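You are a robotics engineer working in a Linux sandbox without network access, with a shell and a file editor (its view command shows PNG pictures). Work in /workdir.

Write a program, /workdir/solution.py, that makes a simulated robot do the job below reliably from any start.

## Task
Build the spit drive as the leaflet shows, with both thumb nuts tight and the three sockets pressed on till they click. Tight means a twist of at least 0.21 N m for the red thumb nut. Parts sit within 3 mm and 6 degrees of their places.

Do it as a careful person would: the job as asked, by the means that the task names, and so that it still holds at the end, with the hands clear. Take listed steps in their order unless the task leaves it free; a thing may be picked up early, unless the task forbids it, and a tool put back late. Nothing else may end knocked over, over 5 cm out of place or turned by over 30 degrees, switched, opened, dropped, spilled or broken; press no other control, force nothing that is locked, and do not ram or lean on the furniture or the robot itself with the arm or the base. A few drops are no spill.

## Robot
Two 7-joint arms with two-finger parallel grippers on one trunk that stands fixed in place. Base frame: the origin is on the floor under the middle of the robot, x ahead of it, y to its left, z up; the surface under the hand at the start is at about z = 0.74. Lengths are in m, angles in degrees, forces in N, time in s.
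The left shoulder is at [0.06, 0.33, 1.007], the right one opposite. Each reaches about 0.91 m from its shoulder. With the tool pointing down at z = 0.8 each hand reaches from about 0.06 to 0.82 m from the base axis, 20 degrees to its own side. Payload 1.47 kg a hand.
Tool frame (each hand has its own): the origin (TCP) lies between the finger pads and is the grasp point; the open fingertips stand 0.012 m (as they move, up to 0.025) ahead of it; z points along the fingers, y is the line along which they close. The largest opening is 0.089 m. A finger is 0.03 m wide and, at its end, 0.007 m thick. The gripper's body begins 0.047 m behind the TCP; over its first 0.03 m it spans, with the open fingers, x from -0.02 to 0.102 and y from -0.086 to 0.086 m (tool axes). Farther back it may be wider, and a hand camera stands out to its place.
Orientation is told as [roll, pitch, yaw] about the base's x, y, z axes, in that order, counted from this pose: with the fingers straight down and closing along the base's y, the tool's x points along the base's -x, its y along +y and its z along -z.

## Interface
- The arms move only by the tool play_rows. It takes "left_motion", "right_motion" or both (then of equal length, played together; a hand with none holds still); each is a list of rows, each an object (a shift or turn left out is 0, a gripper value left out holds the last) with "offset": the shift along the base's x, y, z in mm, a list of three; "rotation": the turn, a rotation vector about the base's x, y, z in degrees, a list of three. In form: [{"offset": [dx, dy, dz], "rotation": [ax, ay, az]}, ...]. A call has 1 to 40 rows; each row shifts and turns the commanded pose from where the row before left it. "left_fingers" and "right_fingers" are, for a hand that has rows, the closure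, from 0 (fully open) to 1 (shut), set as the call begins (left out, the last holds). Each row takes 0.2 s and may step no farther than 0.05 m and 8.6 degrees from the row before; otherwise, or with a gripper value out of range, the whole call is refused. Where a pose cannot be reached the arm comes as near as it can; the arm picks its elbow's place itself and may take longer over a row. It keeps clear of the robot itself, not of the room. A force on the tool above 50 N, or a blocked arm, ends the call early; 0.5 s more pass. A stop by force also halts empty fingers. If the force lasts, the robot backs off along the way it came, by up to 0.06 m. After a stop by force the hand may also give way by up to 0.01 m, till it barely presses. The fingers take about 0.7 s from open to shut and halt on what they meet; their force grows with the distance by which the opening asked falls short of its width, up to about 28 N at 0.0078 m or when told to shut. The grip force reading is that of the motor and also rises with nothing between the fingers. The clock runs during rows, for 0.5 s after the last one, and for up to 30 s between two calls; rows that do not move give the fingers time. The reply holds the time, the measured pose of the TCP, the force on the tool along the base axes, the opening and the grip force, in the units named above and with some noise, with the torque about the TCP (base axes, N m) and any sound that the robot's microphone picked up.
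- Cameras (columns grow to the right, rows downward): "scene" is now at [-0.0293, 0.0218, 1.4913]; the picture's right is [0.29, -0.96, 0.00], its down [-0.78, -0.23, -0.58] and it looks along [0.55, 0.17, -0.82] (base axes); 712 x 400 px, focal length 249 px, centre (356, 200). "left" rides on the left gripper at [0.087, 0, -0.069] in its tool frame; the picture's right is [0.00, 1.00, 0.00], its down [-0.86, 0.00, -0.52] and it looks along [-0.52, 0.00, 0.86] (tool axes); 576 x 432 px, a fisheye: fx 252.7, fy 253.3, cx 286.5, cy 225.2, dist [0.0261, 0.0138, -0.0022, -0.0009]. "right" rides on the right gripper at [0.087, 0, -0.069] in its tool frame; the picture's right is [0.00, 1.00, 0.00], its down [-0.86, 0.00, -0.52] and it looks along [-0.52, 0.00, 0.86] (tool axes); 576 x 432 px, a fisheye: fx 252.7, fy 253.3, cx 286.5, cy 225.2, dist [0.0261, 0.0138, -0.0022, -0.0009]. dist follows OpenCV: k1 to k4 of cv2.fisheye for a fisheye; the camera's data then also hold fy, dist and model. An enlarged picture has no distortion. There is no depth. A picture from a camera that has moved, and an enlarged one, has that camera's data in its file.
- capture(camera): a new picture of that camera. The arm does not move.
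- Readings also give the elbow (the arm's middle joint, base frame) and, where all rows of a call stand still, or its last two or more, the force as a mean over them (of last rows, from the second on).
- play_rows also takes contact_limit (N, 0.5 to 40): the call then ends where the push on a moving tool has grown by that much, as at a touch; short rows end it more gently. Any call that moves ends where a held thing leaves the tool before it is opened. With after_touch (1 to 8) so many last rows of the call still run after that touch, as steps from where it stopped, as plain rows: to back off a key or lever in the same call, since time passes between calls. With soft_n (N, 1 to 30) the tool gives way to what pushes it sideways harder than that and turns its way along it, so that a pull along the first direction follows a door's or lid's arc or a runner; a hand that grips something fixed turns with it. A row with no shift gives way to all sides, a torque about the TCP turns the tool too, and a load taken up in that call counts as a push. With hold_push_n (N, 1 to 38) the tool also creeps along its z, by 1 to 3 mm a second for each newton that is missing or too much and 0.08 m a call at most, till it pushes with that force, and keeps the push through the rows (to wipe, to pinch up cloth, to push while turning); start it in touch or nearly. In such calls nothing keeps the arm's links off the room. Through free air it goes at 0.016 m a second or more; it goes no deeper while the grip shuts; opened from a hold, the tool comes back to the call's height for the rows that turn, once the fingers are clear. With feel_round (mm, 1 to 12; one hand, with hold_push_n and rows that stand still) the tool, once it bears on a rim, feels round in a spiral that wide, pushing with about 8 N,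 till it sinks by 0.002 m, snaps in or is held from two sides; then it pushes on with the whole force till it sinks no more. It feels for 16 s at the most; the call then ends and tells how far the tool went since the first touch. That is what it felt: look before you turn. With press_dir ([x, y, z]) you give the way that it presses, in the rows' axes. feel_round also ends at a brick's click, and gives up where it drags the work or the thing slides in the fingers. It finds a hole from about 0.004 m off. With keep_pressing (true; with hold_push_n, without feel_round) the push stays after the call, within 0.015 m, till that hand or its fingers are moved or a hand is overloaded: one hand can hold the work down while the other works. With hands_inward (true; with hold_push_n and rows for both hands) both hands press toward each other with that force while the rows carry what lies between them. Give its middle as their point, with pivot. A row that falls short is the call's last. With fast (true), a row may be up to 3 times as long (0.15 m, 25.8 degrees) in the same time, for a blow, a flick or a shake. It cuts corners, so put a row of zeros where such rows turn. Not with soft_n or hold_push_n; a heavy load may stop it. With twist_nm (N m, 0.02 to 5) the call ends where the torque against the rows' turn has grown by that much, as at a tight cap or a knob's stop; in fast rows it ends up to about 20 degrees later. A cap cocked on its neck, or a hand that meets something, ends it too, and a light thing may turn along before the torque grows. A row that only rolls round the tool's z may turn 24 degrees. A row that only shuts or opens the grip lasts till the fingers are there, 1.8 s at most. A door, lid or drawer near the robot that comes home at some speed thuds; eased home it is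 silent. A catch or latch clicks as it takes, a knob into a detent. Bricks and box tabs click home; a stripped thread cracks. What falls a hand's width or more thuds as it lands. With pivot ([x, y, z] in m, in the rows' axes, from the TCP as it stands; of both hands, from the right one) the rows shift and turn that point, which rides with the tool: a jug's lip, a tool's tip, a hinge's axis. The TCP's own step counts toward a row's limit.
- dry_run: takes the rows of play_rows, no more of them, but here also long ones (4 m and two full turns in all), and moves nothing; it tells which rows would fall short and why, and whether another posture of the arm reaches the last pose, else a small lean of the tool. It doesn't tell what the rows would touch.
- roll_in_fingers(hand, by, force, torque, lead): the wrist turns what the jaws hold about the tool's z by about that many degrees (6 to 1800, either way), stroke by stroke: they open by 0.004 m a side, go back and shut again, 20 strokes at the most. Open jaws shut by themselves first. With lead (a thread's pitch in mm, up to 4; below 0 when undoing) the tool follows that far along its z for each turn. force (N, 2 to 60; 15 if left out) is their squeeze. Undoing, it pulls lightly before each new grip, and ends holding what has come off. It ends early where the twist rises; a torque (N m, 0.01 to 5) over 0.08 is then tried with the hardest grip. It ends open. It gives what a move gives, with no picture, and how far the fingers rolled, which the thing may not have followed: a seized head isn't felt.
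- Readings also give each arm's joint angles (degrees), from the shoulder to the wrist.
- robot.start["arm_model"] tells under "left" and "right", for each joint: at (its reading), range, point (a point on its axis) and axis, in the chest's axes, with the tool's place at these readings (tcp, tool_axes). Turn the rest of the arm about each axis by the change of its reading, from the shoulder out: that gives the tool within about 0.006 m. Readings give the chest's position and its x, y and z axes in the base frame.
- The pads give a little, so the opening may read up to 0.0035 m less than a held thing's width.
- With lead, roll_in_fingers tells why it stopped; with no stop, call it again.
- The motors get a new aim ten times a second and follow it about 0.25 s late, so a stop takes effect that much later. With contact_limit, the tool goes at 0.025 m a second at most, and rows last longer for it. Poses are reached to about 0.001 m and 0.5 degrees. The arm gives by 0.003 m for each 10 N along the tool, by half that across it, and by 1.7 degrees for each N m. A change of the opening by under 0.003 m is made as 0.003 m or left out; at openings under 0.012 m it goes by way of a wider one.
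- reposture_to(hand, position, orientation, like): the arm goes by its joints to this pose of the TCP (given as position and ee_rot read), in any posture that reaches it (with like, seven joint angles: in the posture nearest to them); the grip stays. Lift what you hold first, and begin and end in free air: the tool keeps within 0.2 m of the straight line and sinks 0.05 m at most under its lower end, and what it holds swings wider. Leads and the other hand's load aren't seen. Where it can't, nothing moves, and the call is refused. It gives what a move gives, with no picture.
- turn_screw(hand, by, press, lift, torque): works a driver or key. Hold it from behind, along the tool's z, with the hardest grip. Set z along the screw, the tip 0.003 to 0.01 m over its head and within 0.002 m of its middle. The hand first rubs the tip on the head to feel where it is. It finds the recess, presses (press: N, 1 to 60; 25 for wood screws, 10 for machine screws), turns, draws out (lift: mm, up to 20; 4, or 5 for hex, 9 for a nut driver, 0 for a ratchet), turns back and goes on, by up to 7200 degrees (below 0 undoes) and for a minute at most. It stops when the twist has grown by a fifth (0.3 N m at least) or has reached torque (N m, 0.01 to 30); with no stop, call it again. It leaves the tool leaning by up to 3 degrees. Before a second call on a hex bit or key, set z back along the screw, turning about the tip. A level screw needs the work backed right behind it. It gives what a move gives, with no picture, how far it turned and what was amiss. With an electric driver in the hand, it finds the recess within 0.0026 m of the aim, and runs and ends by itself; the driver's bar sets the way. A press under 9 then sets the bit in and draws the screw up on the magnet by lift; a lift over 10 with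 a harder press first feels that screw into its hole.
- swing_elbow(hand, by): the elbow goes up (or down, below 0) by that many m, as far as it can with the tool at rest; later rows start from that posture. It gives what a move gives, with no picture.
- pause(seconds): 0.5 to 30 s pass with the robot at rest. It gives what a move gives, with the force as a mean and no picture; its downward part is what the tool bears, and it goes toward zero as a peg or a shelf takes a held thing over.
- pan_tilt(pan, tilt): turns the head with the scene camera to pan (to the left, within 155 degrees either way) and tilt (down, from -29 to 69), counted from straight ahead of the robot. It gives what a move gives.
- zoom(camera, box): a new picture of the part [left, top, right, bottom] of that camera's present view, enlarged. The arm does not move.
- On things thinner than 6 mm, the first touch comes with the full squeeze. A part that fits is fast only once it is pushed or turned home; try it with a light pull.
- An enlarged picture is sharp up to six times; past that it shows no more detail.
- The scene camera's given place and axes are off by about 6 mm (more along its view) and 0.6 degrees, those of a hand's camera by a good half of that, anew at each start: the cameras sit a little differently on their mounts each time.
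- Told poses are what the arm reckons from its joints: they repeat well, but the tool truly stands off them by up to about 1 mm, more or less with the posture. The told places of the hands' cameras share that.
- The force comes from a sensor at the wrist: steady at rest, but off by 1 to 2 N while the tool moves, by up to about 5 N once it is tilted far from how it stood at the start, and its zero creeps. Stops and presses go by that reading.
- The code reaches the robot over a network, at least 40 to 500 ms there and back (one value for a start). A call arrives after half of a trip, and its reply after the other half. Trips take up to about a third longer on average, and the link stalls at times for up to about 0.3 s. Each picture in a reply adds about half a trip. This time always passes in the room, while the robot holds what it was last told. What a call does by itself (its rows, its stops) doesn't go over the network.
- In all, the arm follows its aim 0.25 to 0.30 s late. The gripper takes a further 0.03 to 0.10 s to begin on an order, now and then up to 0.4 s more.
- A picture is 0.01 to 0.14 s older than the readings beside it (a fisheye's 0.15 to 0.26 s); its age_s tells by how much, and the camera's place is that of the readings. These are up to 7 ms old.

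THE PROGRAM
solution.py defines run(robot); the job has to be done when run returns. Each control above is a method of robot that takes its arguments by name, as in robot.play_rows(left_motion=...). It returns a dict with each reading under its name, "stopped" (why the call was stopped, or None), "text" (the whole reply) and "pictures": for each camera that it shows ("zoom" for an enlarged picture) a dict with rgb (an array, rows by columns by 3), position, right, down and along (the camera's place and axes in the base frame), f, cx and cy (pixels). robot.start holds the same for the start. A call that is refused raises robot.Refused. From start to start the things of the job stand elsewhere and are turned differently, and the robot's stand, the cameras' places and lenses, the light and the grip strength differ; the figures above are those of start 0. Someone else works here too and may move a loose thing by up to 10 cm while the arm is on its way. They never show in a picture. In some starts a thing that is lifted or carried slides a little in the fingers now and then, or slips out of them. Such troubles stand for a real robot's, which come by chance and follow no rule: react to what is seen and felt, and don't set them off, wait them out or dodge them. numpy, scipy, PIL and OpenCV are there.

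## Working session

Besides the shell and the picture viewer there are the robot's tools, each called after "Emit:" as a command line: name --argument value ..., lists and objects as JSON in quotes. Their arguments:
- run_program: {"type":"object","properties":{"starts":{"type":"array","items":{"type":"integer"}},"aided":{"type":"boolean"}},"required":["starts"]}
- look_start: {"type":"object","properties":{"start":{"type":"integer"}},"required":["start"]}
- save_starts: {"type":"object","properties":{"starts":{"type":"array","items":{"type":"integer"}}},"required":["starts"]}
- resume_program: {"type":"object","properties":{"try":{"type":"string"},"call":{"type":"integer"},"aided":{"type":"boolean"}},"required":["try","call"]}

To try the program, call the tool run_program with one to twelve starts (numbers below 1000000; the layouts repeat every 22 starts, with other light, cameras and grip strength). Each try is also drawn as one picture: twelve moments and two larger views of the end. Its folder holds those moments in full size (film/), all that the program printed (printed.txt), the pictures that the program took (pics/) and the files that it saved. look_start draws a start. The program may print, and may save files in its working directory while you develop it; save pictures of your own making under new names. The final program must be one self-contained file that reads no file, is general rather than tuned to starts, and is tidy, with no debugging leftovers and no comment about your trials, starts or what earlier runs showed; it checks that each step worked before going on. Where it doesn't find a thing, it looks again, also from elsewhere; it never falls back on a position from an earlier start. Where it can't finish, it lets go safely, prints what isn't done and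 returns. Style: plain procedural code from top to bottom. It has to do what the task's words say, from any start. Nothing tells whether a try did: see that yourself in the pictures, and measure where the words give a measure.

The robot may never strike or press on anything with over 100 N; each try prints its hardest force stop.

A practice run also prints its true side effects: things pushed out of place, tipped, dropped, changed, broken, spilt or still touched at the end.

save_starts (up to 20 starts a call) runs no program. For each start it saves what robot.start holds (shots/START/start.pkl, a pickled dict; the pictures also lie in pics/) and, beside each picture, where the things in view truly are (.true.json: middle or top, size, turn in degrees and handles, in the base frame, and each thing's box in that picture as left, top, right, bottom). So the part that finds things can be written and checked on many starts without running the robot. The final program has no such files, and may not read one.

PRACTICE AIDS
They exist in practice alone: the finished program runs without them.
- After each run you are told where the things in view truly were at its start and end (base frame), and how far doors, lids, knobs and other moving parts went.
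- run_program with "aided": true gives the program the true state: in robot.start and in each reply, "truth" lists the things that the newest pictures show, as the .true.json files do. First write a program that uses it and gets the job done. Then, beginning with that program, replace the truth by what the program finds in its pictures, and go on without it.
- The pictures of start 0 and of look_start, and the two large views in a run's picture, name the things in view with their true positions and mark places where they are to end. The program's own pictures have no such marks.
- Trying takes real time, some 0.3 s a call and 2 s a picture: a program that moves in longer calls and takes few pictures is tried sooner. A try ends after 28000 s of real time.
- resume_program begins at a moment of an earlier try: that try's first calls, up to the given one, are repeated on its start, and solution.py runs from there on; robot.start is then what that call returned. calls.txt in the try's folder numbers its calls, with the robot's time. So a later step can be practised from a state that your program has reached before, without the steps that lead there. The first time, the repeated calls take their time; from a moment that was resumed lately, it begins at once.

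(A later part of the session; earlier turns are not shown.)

```bash
cd /workdir; ls; ls dev runs; wc -l dev/p*.py
```

```text
dev
pics
runs
shots
solution.py
start0
dev:
build.sh
core.py
core_v1.py
core_v2.py
dbg.py
debug.py
e1.py
e2.py
e3.py
e4.py
e5.py
e6.py
e7.py
e8.py
e9.py
ed.py
grid.py
lg.py
lg.sh
lib0.py
off.sh
old_p5.py
old_p7.py
p1_head.py
p2_move.py
p3_cam.py
p4_wire.py
p5_room.py
p6_find.py
p6b_stray.py
p7_work.py
parts_tmp.py
res.sh
show.py
t_eval.py
t_stray.py
t_v.py
vis0.py
x1.npy
x_cal.py
x_drop.py
x_elbow.py
x_nut.py
x_prof.py
x_resume.py
x_slip.py
x_survey.py
x_under.py

runs:
002_start1
003_start1
004_start1
005_start1
006_start1
007_start1
008_start1
009_start1
010_start1
011_start1
012_start18
012_start4
013_start4
014_start4
015_start4
016_start12
016_start18
016_start6
016_start8
017_start10
017_start14
017_start16
017_start3
017_start5
017_start9
018_start14
019_start10
019_start12
020_start12
021_start14
021_start3
022_start10
022_start8
023_start10
024_start12
024_start16
024_start8
024_start9
025_start9
026_start9
  153 dev/p1_head.py
   75 dev/p2_move.py
   46 dev/p3_cam.py
  182 dev/p4_wire.py
  245 dev/p5_room.py
  222 dev/p6_find.py
  240 dev/p6b_stray.py
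  609 dev/p7_work.py
    2 dev/parts_tmp.py
 1774 total
```

```bash
cd /workdir/dev; cat p1_head.py p2_move.py p3_cam.py
```

```text
"""Build the spit drive: gears, sleeves, bearing bar, thumb nuts and sockets, in the leaflet's order.

Lengths are in m and angles in degrees. A tool pose is [x, y, z, head, tilt]: head is the bearing
of the camera's side of the gripper, tilt the lean of the fingers from straight down toward head.
A sixth value, where given, is their lean to the left of that.
"""
from contextlib import suppress
from functools import lru_cache
from types import SimpleNamespace

import cv2
import numpy as np
from scipy.optimize import least_squares
from scipy.spatial import Delaunay
from scipy.spatial.transform import Rotation

MM = 0.001
UP = np.array([0.0, 0.0, 1.0])
HANDS = ("left", "right")
SIDE = {"left": 1, "right": -1}

TABLE = 0.74
DECK = TABLE + 0.050                    # top of the base
PITCH = 0.0566                          # from pin to pin
STUD = 0.178                            # from the middle pin to a stud
POSTS = np.array([-STUD, -2 * PITCH, -PITCH, 0, PITCH, 2 * PITCH, STUD])
POST_TOPS = DECK + MM * np.array([50, 20, 20, 20, 20, 20, 50])
BASE_HALF = (0.199, 0.049)
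BAR_HALF = (0.195, 0.020)
REST = TABLE + 0.014                    # top of the bar's rest
LEAFLET_HALF, LEAFLET_HEIGHT, LEAFLET_LEAN, LEAFLET_FOOT = 0.21, 0.265, 0.152, 0.193


def kind_of(posts, seat, period, width, floor, *tiers):
    """Sizes in mm: the foot's height over the deck when home, the width that is gripped, how low over
    the foot the fingertips go, and the shape as (radius, bottom, top) tiers. The yaw repeats every period."""
    radius, bottom, top = MM * np.array(max(tiers))
    return SimpleNamespace(posts=posts, seat=DECK + seat * MM, period=period, width=width * MM, floor=floor * MM,
                           tiers=np.array(tiers) * MM, height=tiers[-1][2] * MM,
                           radius=radius, waist=(bottom + top) / 2, face=top)


KINDS = {  # in the leaflet's order
    "brass gear": kind_of((1, 3, 5), 0, 18, 20, 13, (38, 0, 10), (10, 10, 35), (6, 35, 46)),
    "white gear": kind_of((2, 4), 0, 30, 20, 12.5, (24, 0, 10), (10, 10, 24)),
    "sleeve": kind_of((0, 6), 0, 0, 19, 6, (9.5, 0, 26)),
    "bar": kind_of((3,), 26, 180, 40, -4.5, (20, 0, 8)),
    "thumb nut": kind_of((0, 6), 34, 0, 30, 5, (7, 0, 7), (15, 7, 19)),
    "socket": kind_of((1, 3, 5), 35, 90, 27, 8, (13.5, 0, 32)),
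}
TEETH = {"brass gear": (20, [(30.6, 2.4), (33.3, 2.3), (35.9, 1.6), (38.3, 0.7)]),   # count, and (radius, half width)
         "white gear": (12, [(16.2, 2.6), (19, 2.5), (21.6, 1.8), (24, 0.7)])}       # along a flank, in mm

FULL_OPEN = 0.0889
PLAY = 0.010                            # how much wider than a part the fingers open
FINGER = 0.015                          # its thickness
SLANT = 12                              # of the fingers that reach under the deck's edge
TOUCH = 5                               # N; a push that ends a careful move
FIRM = 41                               # N; the most that a socket is pressed with
FULL_STRETCH = 0.632                    # from the shoulder to the wrist
WRIST_RANGE = 155                       # of the head, either way from outward
TILTS = (0, 4, 8, 13, 18, 24, 30, 36, 42, -4, -8, -13)
GRIPS = ([(tilt, shift, 0) for tilt in TILTS for shift in (0, 0.007, -0.007)]   # the pads may stand ahead or behind,
         + [(tilt, 0, 0.006) for tilt in (0, 4, -4)])                           # or higher than usual
HOVER = DECK + 0.120                    # from here a carried part clears all that is on the base
SKIM = 0.012                            # how high a carried part passes over what is under it
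LEANS = (-30, 50)                       # the tilts between which a fallen part is turned over
PARKED = {hand: np.array([0.25, SIDE[hand] * 0.56, 1.05, SIDE[hand] * 20, 0]) for hand in HANDS}
PARKED_JOINTS = [-50, -35, 0, 135, 0, 80, -30]   # with the elbow straight up

MAP_CELL, MAP_CORNER, MAP_SHAPE = 0.002, np.array([0.0, -0.9]), (650, 900)
SPOTTED = {"brass gear": 0.17, "white gear": 0.5, "thumb nut": 0.55, "socket": 0.62, "sleeve": 0.5}  # least quality
SURE = {"brass gear": 0.3, "white gear": 0.5, "thumb nut": 0.55, "socket": 0.55, "sleeve": 0.5, "bar": 0.5}
ON_POST = 0.42                          # least quality where a post or the fingers hide some of a part
STANDS_OFF = {"thumb nut": 0.0073, "socket": 0.005}   # over their seats, till they are screwed or pressed on
TIGHT = 0.35                            # N m; well over the 0.21 that is asked
LEAD = 0.00125
SIGHTS = ((2, -115, 0.96), (-1, -70, 0.885), (3, -25, 0.89), (0, 25, 0.96), (3, 70, 0.96), (-1, 115, 0.89),
          (2, 90, 0.92), (1, 0, 0.92), (2, -90, 0.92))   # post (from the middle to the hand's side), turn, height
SIDES = ((0, 0), (130, -10), (-130, -10), (70, 0), (-70, 0), (160, -22), (-160, -22), (100, -22), (-100, -22),
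         (35, -22), (-35, -22))           # turn and tilt, to look at one place from several sides
SEARCH_PLACES = [(ahead, side * aside, turn) for turn in (0, 70) for side in (1, -1)
                 for ahead, aside in ((0.1, 0.12), (0.1, 0.42), (-0.16, 0.42), (-0.16, 0.12))]


class Trouble(Exception):
    """A step did not work."""


# ---------------------------------------------------------------- geometry

def bearing(v):
    return np.degrees(np.arctan2(v[1], v[0]))


def toward(angle):
    return np.array([np.cos(np.radians(angle)), np.sin(np.radians(angle))])


def distance(a, b):
    """Between two points, seen from above."""
    return np.hypot(a[0] - b[0], a[1] - b[1])


def wrap(angle, period=360.0):
    return (angle + period / 2) % period - period / 2


def turn_z(angle):
    c, s = toward(angle)
    return np.array([[c, -s, 0], [s, c, 0], [0, 0, 1]])


def turn_y(angle):
    c, s = toward(angle)
    return np.array([[c, 0, s], [0, 1, 0], [-s, 0, c]])


def tool_axes(head, tilt, roll=0.0):
    c, s = toward(tilt)
    turn = Rotation.from_euler("ZX", [head, roll], degrees=True).as_matrix()
    return turn @ np.array([[c, 0, s], [0, -1, 0], [s, 0, -c]])


def tip_depth(opening):
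    """How far the fingertips stand ahead of the TCP."""
    return MM * np.interp(opening / MM, [0, 22, 34, 44, 67, 89], [25.4, 25.2, 24.6, 23.6, 19.4, 12.1])


def wrist_distance(job, hand, positions, pointings):
    """How far the wrist is from the shoulder with the TCP at these positions, pointing these ways."""
    ways = positions - 0.247 * pointings - job.shoulder[hand]
    along = np.sum(ways * pointings, axis=-1)
    return np.hypot(along, np.sqrt(np.sum(ways * ways, axis=-1) - along ** 2) - 0.076)


def stretch(job, hand, pose):
    return wrist_distance(job, hand, pose[:3], tool_axes(*pose[3:])[:, 2])


def outward(job, hand, point):
    """The bearing from a shoulder to a point: with this head the last joint is in mid range."""
    return bearing(np.asarray(point[:2]) - job.shoulder[hand][:2])


def nearer_hand(job, point):
    return min(HANDS, key=lambda hand: distance(job.shoulder[hand], point) - 0.01 * (hand == job.busy))


def post_top(job, index):
    return np.r_[job.base[:2] + POSTS[index] * toward(job.base[2]), POST_TOPS[index]]


# ---------------------------------------------------------------- moving

def call(job, control, **arguments):
    """Use a control of the robot and keep its readings."""
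    reply = getattr(job.robot, control)(**arguments)
    job.reading.update({key: value for key, value in reply.items() if key != "pictures"})
    return reply


def measured_axes(job, hand):
    turn = Rotation.from_euler("xyz", job.reading[hand + "_ee_rot"], degrees=True)
    return turn.as_matrix() @ np.diag([-1.0, 1.0, -1.0])


def pose_of(job, hand):
    """The measured tool pose, with the head counted as far round as the wrist is turned."""
    position = np.array(job.reading[hand + "_position"])
    axes = measured_axes(job, hand)
    rough = outward(job, hand, position) + SIDE[hand] * job.reading[hand + "_joint angles"][6]
    head = rough + wrap(bearing(axes[:, 1]) + 90 - rough)
    return np.r_[position, head, np.degrees(np.arcsin(axes[2, 0]))]


def opening_of(job, hand):
    return job.reading[hand + "_opening"]


def poses_between(start, goal, step, turn):
    change = goal - start
    count = max(np.linalg.norm(change[:3]) / step, np.linalg.norm(change[3:]) / turn, 1)
    count = int(np.ceil(count))
    return [start + change * k / count for k in range(1, count + 1)]


def closure(opening):
    return float(np.clip(1 - opening / FULL_OPEN, 0, 1))


def move(job, hand, *goals, step=0.04, turn=8.0, rest=0, opening=None, **options):
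    """Go through the goals in straight lines; returns why the arm stopped early, or None."""
    if opening is not None:
        options[hand + "_fingers"] = closure(opening)
    pose, axes = pose_of(job, hand), measured_axes(job, hand)
    pose, rows = np.r_[pose, -np.degrees(np.arcsin(axes[2, 1]))], []
    for goal in goals:
        for ahead in poses_between(pose, np.r_[goal, 0][:6], step, turn):
            axes_ahead = tool_axes(*ahead[3:])
            rotation = Rotation.from_matrix(axes_ahead @ axes.T).as_rotvec(degrees=True)
            rows.append({"offset": ((ahead[:3] - pose[:3]) / MM).tolist(), "rotation": rotation.tolist()})
            pose, axes = ahead, axes_ahead
    rows += [{}] * rest
    for first in range(0, len(rows), 40):
        reply = call(job, "play_rows", **{hand + "_motion": rows[first:first + 40]}, **options)
        if reply["stopped"]:
            return reply["stopped"]
    return "the arm does not reach there" if np.linalg.norm(pose_of(job, hand)[:3] - pose[:3]) > 0.008 else None


def set_fingers(job, hand, opening):
    """Drive the fingers to an opening; 0 grips with full force."""
    call(job, "play_rows", **{hand + "_motion": [{}], hand + "_fingers": closure(opening)})


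def settle(job, hand, goal):
    """Take out what the arm is still off a pose."""
    for _ in range(3):
        miss = abs(pose_of(job, hand) - goal)
        if miss[:2].max() > 0.4 * MM or miss[3:].max() > 0.25:
            move(job, hand, goal, contact_limit=TOUCH)


def raised(pose, height):
    return pose + np.r_[height * UP, 0, 0]


# ---------------------------------------------------------------- pictures

def camera_axes(picture):
    return np.column_stack([picture["right"], picture["down"], picture["along"]])


def corrected(picture, error):
    """A picture with its camera's mounting error (shift and turn, in camera axes) taken out."""
    axes = camera_axes(picture)
    return SimpleNamespace(rgb=picture["rgb"], f=picture["f"], centre=np.array([picture["cx"], picture["cy"]]),
                           position=picture["position"] + axes @ error[:3],
                           axes=axes @ Rotation.from_rotvec(error[3:]).as_matrix(), raw=picture, edges={})


def project(view, points):
    seen = (points - view.position) @ view.axes
    return view.centre + view.f * seen[..., :2] / np.maximum(seen[..., 2:], 1e-3)


def in_picture(view, points, border):
    pixels = project(view, points)
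    return np.all((pixels > border) & (pixels < np.array(view.rgb.shape[1::-1]) - 1 - border), axis=-1)


def look(job, camera, point, radius):
    """An enlarged picture of what lies within the radius of a point."""
    lens = job.lens[camera]
    if camera == "scene":
        position, axes = lens["position"], camera_axes(lens)
    else:
        tool = measured_axes(job, camera)
        position = pose_of(job, camera)[:3] + tool @ job.mount[camera][0]
        axes = tool @ job.mount[camera][1]
    ray = (np.asarray(point) - position) @ axes
    off_axis = np.arctan2(np.hypot(*ray[:2]), ray[2])
    spread = np.arctan2(radius, np.linalg.norm(ray))
    if camera == "scene":
        off_axis, spread = np.tan(off_axis), np.tan(spread)
    middle = np.array([lens["cx"], lens["cy"]]) + lens["f"] * off_axis * toward(bearing(ray))
    size = np.array(lens["rgb"].shape[1::-1]) - 1
    half = np.clip(lens["f"] * spread * (np.array([1, 0.56]) if camera == "scene" else np.ones(2)), 25, size / 2)
    middle = np.clip(middle, half, size - half)
    reply = call(job, "zoom", camera=camera, box=np.r_[middle - half, middle + half].round().tolist())
    return corrected(reply["pictures"]["zoom"], job.camera_error[camera])
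```

```bash
cd /workdir/dev; cat p6b_stray.py
```

```text
# ---------------------------------------------------------------- parts that have fallen
# A stray is a part in any attitude: its middle is that of its widest tier, and its axes turn it about that.

@lru_cache
def solid(kind):
    """Points all over the faces of a part's tiers, about its middle."""
    rings = [ring(radius, z, count=int(radius + 3)) for outer, *ends in KINDS[kind].tiers / MM
             for z in ends for radius in np.arange(outer, 0, -8)]
    return np.vstack(rings)[:, :3] - KINDS[kind].waist * UP


@lru_cache
def rims(kind, from_above, rough):
    """A part's edges that are there from whatever side it is seen."""
    spec = KINDS[kind]
    pieces = [ring(radius - 0.15, z) for radius, *ends in spec.tiers[kind in TEETH:] / MM for z in ends]
    if kind in TEETH:
        face = 10 * from_above
        blurred = ring(35, face) if kind == "brass gear" else spokes(20.5, face, 36)
        pieces.append(blurred if rough else placed(teeth(kind), 0, (face - 10) * MM * UP))
    if kind == "socket":
        pieces += [ring(6.3, 32) if rough else square_hole(), ring(6.3, 0)] + [ring(13.35, 11)] * (not rough)
    else:
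        pieces += [ring(4.6, 0), ring(4.6, spec.height / MM)]
    return np.vstack(pieces)


def stray_outline(kind, axes, eye, rough):
    """The edges of a stray, about its middle, that show from the direction of the eye, evenly spaced as seen."""
    spec, eye = KINDS[kind], eye @ axes / np.linalg.norm(eye)
    sides = [flanks(*tier, bearing(eye)) for tier in spec.tiers[kind in TEETH:] / MM]
    outline = np.vstack([rims(kind, eye[2] > 0, rough)] + sides)
    rays = outline[:, None, :3] + np.geomspace(MM, 0.06, 16)[:, None] * eye
    off_axis, heights = np.hypot(rays[..., 0], rays[..., 1]), rays[..., 2]
    inside = [(off_axis < 0.96 * radius) & (heights > bottom) & (heights < top) for radius, bottom, top in spec.tiers]
    outline = outline[~np.any(inside, axis=(0, 2))]
    seen = outline[:, :3] @ (turn_z(bearing(eye)) @ turn_y(np.degrees(np.arccos(eye[2]))))[:, :2]
    outline = outline[np.unique((seen / (0.004 if rough else 0.0025)).round() @ [1, 1000], return_index=True)[1]]
    return np.c_[(outline[:, :3] - spec.waist * UP) @ axes.T, outline[:, 3:6] @ axes.T]


def new_hunt(job, kind, views):
    return SimpleNamespace(job=job, kind=kind, views=views, heights=height_map(job, job.parts))


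def stray_scores(hunt, middles, axes, blur, power, shown=None):
    """How well the pictures show a stray at each of the places; a gear that is seen edge on tells nothing.

    Rough scores are told which picture shows which place; fine ones leave out the edges that are hidden.
    """
    scores, weights = np.zeros(len(middles)), np.full(len(middles), 0.3)
    for index, view in enumerate(hunt.views):
        eye = view.position - middles.mean(0)
        if hunt.kind in TEETH and abs(eye @ axes[:, 2]) < 0.3 * np.linalg.norm(eye):
            continue
        outline = stray_outline(hunt.kind, axes, eye, shown is not None)
        if shown is None:
            points = outline[:, :3] + middles.mean(0)
            seen = in_picture(view, points, 2) & unhidden(hunt.job, hunt.heights, view.position, points + 2 * MM * UP)
            outline, weight = outline[seen], seen.mean()
        else:
            weight = shown[index]
        if np.any(weight):
            scores, weights = scores + weight * edge_scores(view, outline, middles, blur, power), weights + weight
    return scores / weights


def stray_places(hunt, places):
    """Those of the places that have edges and the right colour and are no known part; and which picture shows which."""
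    job, radius = hunt.job, KINDS[hunt.kind].radius
    across, back, _ = ((places - np.r_[job.leaflet[:2], 0]) @ turn_z(job.leaflet[2])).T
    places = places[(abs(across) > LEAFLET_HALF) | (back > -0.01)]
    shown, likely = np.zeros((2, len(hunt.views), len(places)), bool)
    for index, view in enumerate(hunt.views):
        shown[index] = in_picture(view, places, 8)
        rays = (places - view.position) / np.linalg.norm(places - view.position, axis=1)[:, None]
        for part in (part for part in job.parts if part.kind == hunt.kind):
            off_ray = np.cross(rays, part.foot + KINDS[part.kind].waist * UP - view.position)
            shown[index] &= np.linalg.norm(off_ray, axis=1) > 1.2 * radius
        if shown[index].any():
            pixels = project(view, places[:, None] + ring(0.8 * radius / MM, 0)[:, :3]).astype(np.float32)
            edges = np.linalg.norm(cv2.remap(edge_field(view, 1, 1.0), pixels, None, cv2.INTER_NEAREST), axis=2)
            likely[index] = shown[index] & (edges.mean(1) > 0.25) & has_colour(view, hunt.kind, places, 0.5)
    places, shown, likely = places[likely.any(0)], shown[:, likely.any(0)], likely[:, likely.any(0)]
    shown &= [unhidden(job, hunt.heights, view.position, places) for view in hunt.views]
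    kept = (likely & shown).sum(0) > 0.45 * shown.sum(0)
    return places[kept], shown[:, kept]


def guess_strays(hunt, centre, reach):
    """For each attitude, on top of things and under the deck, where near a point a resting part best fits the pictures."""
    kind, guesses = hunt.kind, []
    step = 0.005 if kind == "brass gear" else 0.0025
    spots = centre[:2] + grid_of(*[np.arange(-reach, reach, step)] * 2)
    on_top, low = (np.c_[spots, z + 0.012] for z in (height_at(hunt.heights, spots), np.full(len(spots), TABLE)))
    for ground, places in ((hunt.heights, on_top), (np.minimum(hunt.heights, TABLE), low[under_deck(hunt.job, low)])):
        places, shown = stray_places(hunt, places)
        uneven = np.ptp(height_at(ground, places[:, None, :2] + solid(kind)[:, :2]), axis=1) > 3 * MM
        for lean in np.arange(0, 91 if kind == "sleeve" else 181, 22.5):
            tried = uneven | (lean in (0, 90, 180) or lean == 135 and kind in TEETH)
            for azimuth in np.linspace(0, 360, 1 + int(19 * toward(lean)[1]), endpoint=False) if tried.any() else []:
                axes = turn_z(azimuth) @ turn_y(lean)
                points, middles = solid(kind) @ axes.T, places[tried]
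                middles[:, 2] = (height_at(ground, middles[:, None] + points) - points[:, 2]).max(1)
                scores = stray_scores(hunt, middles, axes, 0.7 * step - 0.5 * MM, 1.0, shown[:, tried])
                guesses.append(SimpleNamespace(middle=middles[scores.argmax()], axes=axes, quality=scores.max()))
    return sorted(guesses, key=lambda guess: -guess.quality)


def fit_stray(hunt, guess):
    """Improve a guess in all the ways that a part can move; one picture doesn't tell its height."""
    middle, axes, spec = guess.middle, guess.axes, KINDS[hunt.kind]
    ways = grid_of((0, -1, 1), (0, -1, 1), (0, -1, 1) if len(hunt.views) > 1 else [0])
    spins = np.linspace(0, spec.period, 6 if spec.period else 1, endpoint=False)
    for step in MM * np.array([2, 2, 1.5, 1.5, 1, 1, 0.5]):
        leans = Rotation.from_rotvec(grid_of((0, -1, 1), (0, -1, 1), [0]) * 1.5 * step / (spec.radius + 0.006)).as_matrix()
        for turns in ([turn_z(spin) for spin in spins], leans):
            middles = middle + step * ways
            scores = np.array([stray_scores(hunt, middles, axes @ turn, 0.5 * step, 0.8) for turn in turns])
            i, j = np.unravel_index(scores.argmax(), scores.shape)
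            middle, axes = middles[j], axes @ turns[i]
        spins = np.unique(np.array([0, -1, 1]) * spec.period * step / 0.012)
    if hunt.kind == "sleeve" and axes[2, 2] < 0:
        axes = axes @ turn_y(180)
    quality = stray_scores(hunt, middle[None], axes, 0.25 * MM, 1.0)[0]
    return SimpleNamespace(kind=hunt.kind, middle=middle, axes=axes, quality=quality)


def spot_strays(hunt, centre, reach):
    """The places round a centre where the pictures may show a stray, the likeliest first."""
    tiles = centre[:2] + grid_of(*(np.arange(-half, half + MM, 0.05) for half in reach))
    guesses = [guess for tile in tiles for guess in guess_strays(hunt, tile, 0.025)[:1] if untried(hunt.job, guess.middle)]
    guesses = sorted(guesses, key=lambda guess: -guess.quality)[:8]
    for guess in guesses:
        guess.quality += fit_stray(hunt, guess).quality
    note("hunch", hunt.kind, *[f"{g.quality:.2f}{(g.middle * 1000).round()}" for g in sorted(guesses, key=lambda guess: -guess.quality)[:4]])
    return [guess.middle for guess in sorted(guesses, key=lambda guess: -guess.quality)
            if guess.quality > (0.25 if hunt.kind == "brass gear" else 0.7)]


def views_round(job, point, away, radius, count):
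    """Pictures of a place from several of the sides that have it in sight."""
    hand, heights, views = nearer_hand(job, point), height_map(job, job.parts), []
    camera, camera_turn = job.mount[hand]
    for turn, tilt in SIDES:
        axes = tool_axes(outward(job, hand, point) + turn, tilt)
        place = point - axes @ (camera + camera_turn @ [0, -0.15 * away, away])
        pose = vantage(job, hand, place, max(place[2], HOVER), turn, tilt)
        if len(views) < count and unhidden(job, heights, pose[:3] + axes @ camera, point[None] + 0.004 * UP)[0]:
            with suppress(Trouble):
                travel(job, hand, pose, opening=FULL_OPEN, rest=2)
                views.append(look(job, hand, point, radius))
    return views


def examine(job, kind, point):
    """Look closely at a place from three sides; returns the stray that is there, or None."""
    hunt = new_hunt(job, kind, views_round(job, point, 0.24, KINDS[kind].radius + 0.05, 3))
    strays = [fit_stray(hunt, guess) for guess in guess_strays(hunt, point, 0.03)[:10]] if len(hunt.views) > 1 else []
    stray = max(strays, key=lambda stray: stray.quality, default=None)
    note("stray", kind, len(hunt.views), *([stray.middle / MM, stray.axes[:, 2], stray.quality] if stray else [0.0]))
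    if stray and stray.quality > (0.3 if kind == "brass gear" else 0.47):
        return stray
    job.cleared.append(point)
    return None


def find_stray(job, kind, views, centre, reach, tries):
    """Look closely at the likeliest places in these pictures till a stray is found."""
    for point in spot_strays(new_hunt(job, kind, views), centre, reach)[:tries] if views else []:
        stray = untried(job, point) and examine(job, kind, point)
        if stray:
            return stray
    return None


def search_round(job, kind, point):
    """Look for a part that was lost near a point."""
    centre = np.r_[point[:2], height_at(widened(height_map(job, []), 0.01), point) + 0.012]
    centre[2] = min(centre[2], DECK + 0.05)
    return find_stray(job, kind, views_round(job, centre, 0.34, 0.17, 4), centre, (0.125, 0.125), 3)


def stray_grips(job, stray):
    """Ways to grip a stray, with their costs: best across its axis, with room to tilt it upright, or else any way."""
    spec, axis = KINDS[stray.kind], stray.axes[:, 2]
    by_hub = stray.kind in TEETH and axis[2] > 0.5
    radius, bottom, top = spec.tiers[1] if by_hub else max(spec.tiers, key=lambda tier: tier[0])
    foot, body = stray.middle - spec.waist * axis, stray.middle + solid(stray.kind) @ stray.axes.T
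    contact, wide = foot + (bottom + top) / 2 * axis, widened(height_map(job, job.parts), 3 * MM)
    asides, depths = grid_of(MM * np.arange(-15, 16, 5), (0.012, 0.007, 0.004, 0.001)).T
    for head, play in grid_of(bearing(axis) + np.arange(0, 360, 15), (2 * PLAY, 0.8 * PLAY)):
        skew = abs(axis[:2] @ toward(head + 90))
        width = 2 * radius * np.sqrt(1 - skew ** 2) + (top - bottom) * skew
        opening = min(width + play, FULL_OPEN)
        points = gripper_points(opening) + (tip_depth(width) - tip_depth(opening)) * UP
        for tilt in range(LEANS[0], 71, 10):
            axes = tool_axes(head, tilt)
            places = contact - np.c_[asides, 0 * asides, tip_depth(width) - depths] @ axes.T
            skins = places[:, None] + points @ axes.T
            free = in_free_air(job, wide, skins - 1.5 * MM * UP, 3 * MM).all(1)
            if by_hub:
                free &= ((skins - foot) @ axis).min(1) > bottom + 2 * MM
            lean = wrap(np.degrees(np.arctan2(axis[:2] @ toward(head), axis[2])), 180.1 if stray.kind == "sleeve" else 360)
            last = np.clip(tilt + lean, *LEANS) if skew < 0.27 else 0
            up = axes @ tool_axes(head, last)[2]
            for index in np.flatnonzero(free):
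                lowest = min((body @ up).min(), (skins[index] @ up).min())
                cost = (abs(tilt + lean - last) + 40 * skew if skew < 0.27 else 130 + 60 * (skew < 0.96)) + 40 * (tilt > LEANS[1])
                cost += 0.15 * (abs(tilt) + abs(last)) + (
                    3 * ((body @ up).min() - lowest) + 1.5 * abs(asides[index]) - 2 * depths[index] - play) / MM
                yield SimpleNamespace(cost=cost, take=np.r_[places[index], head, tilt], opening=opening, skew=skew,
                                      turn=last - tilt, foot=stray.middle + (lowest - stray.middle @ up) * up)


def plan_rescue(job, stray):
    """The best grip on a stray that a hand can come to, from above or else along its fingers."""
    wide, plans = widened(height_map(job, job.parts), 2 * MM), []
    for grip in stray_grips(job, stray):
        for hand in HANDS:
            out = outward(job, hand, stray.middle)
            wrist = wrap(grip.take[3] - out)
            take = np.r_[grip.take[:3], out + wrist, grip.take[4]]
            if abs(wrist) < WRIST_RANGE + 8:
                plans.append(SimpleNamespace(**{**vars(grip), "cost": grip.cost + 0.06 * abs(wrist), "take": take, "hand": hand}))
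    for plan in sorted(plans, key=lambda plan: plan.cost):
        axes, points = tool_axes(*plan.take[3:]), gripper_points(plan.opening)
        if max(stretch(job, plan.hand, pose) for pose in (plan.take, hovering(plan.take))) > FULL_STRETCH:
            continue
        skin = np.vstack([plan.take[:3] + points @ axes.T, stray.middle + 4 * MM * UP + 0.8 * solid(stray.kind) @ stray.axes.T])
        for way in (0.01 * UP, -0.09 * axes[:, 2]):
            path = skin + np.linspace(0.2, 1, 9)[:, None, None] * way
            if in_free_air(job, wide, path, 2 * MM).all() and (path[-1, :, 2] > height_at(wide, path[-1])).all():
                plan.before = plan.take + np.r_[way, 0, 0]
                return plan
    raise Trouble(f"there is no room to take the fallen {stray.kind}")
```

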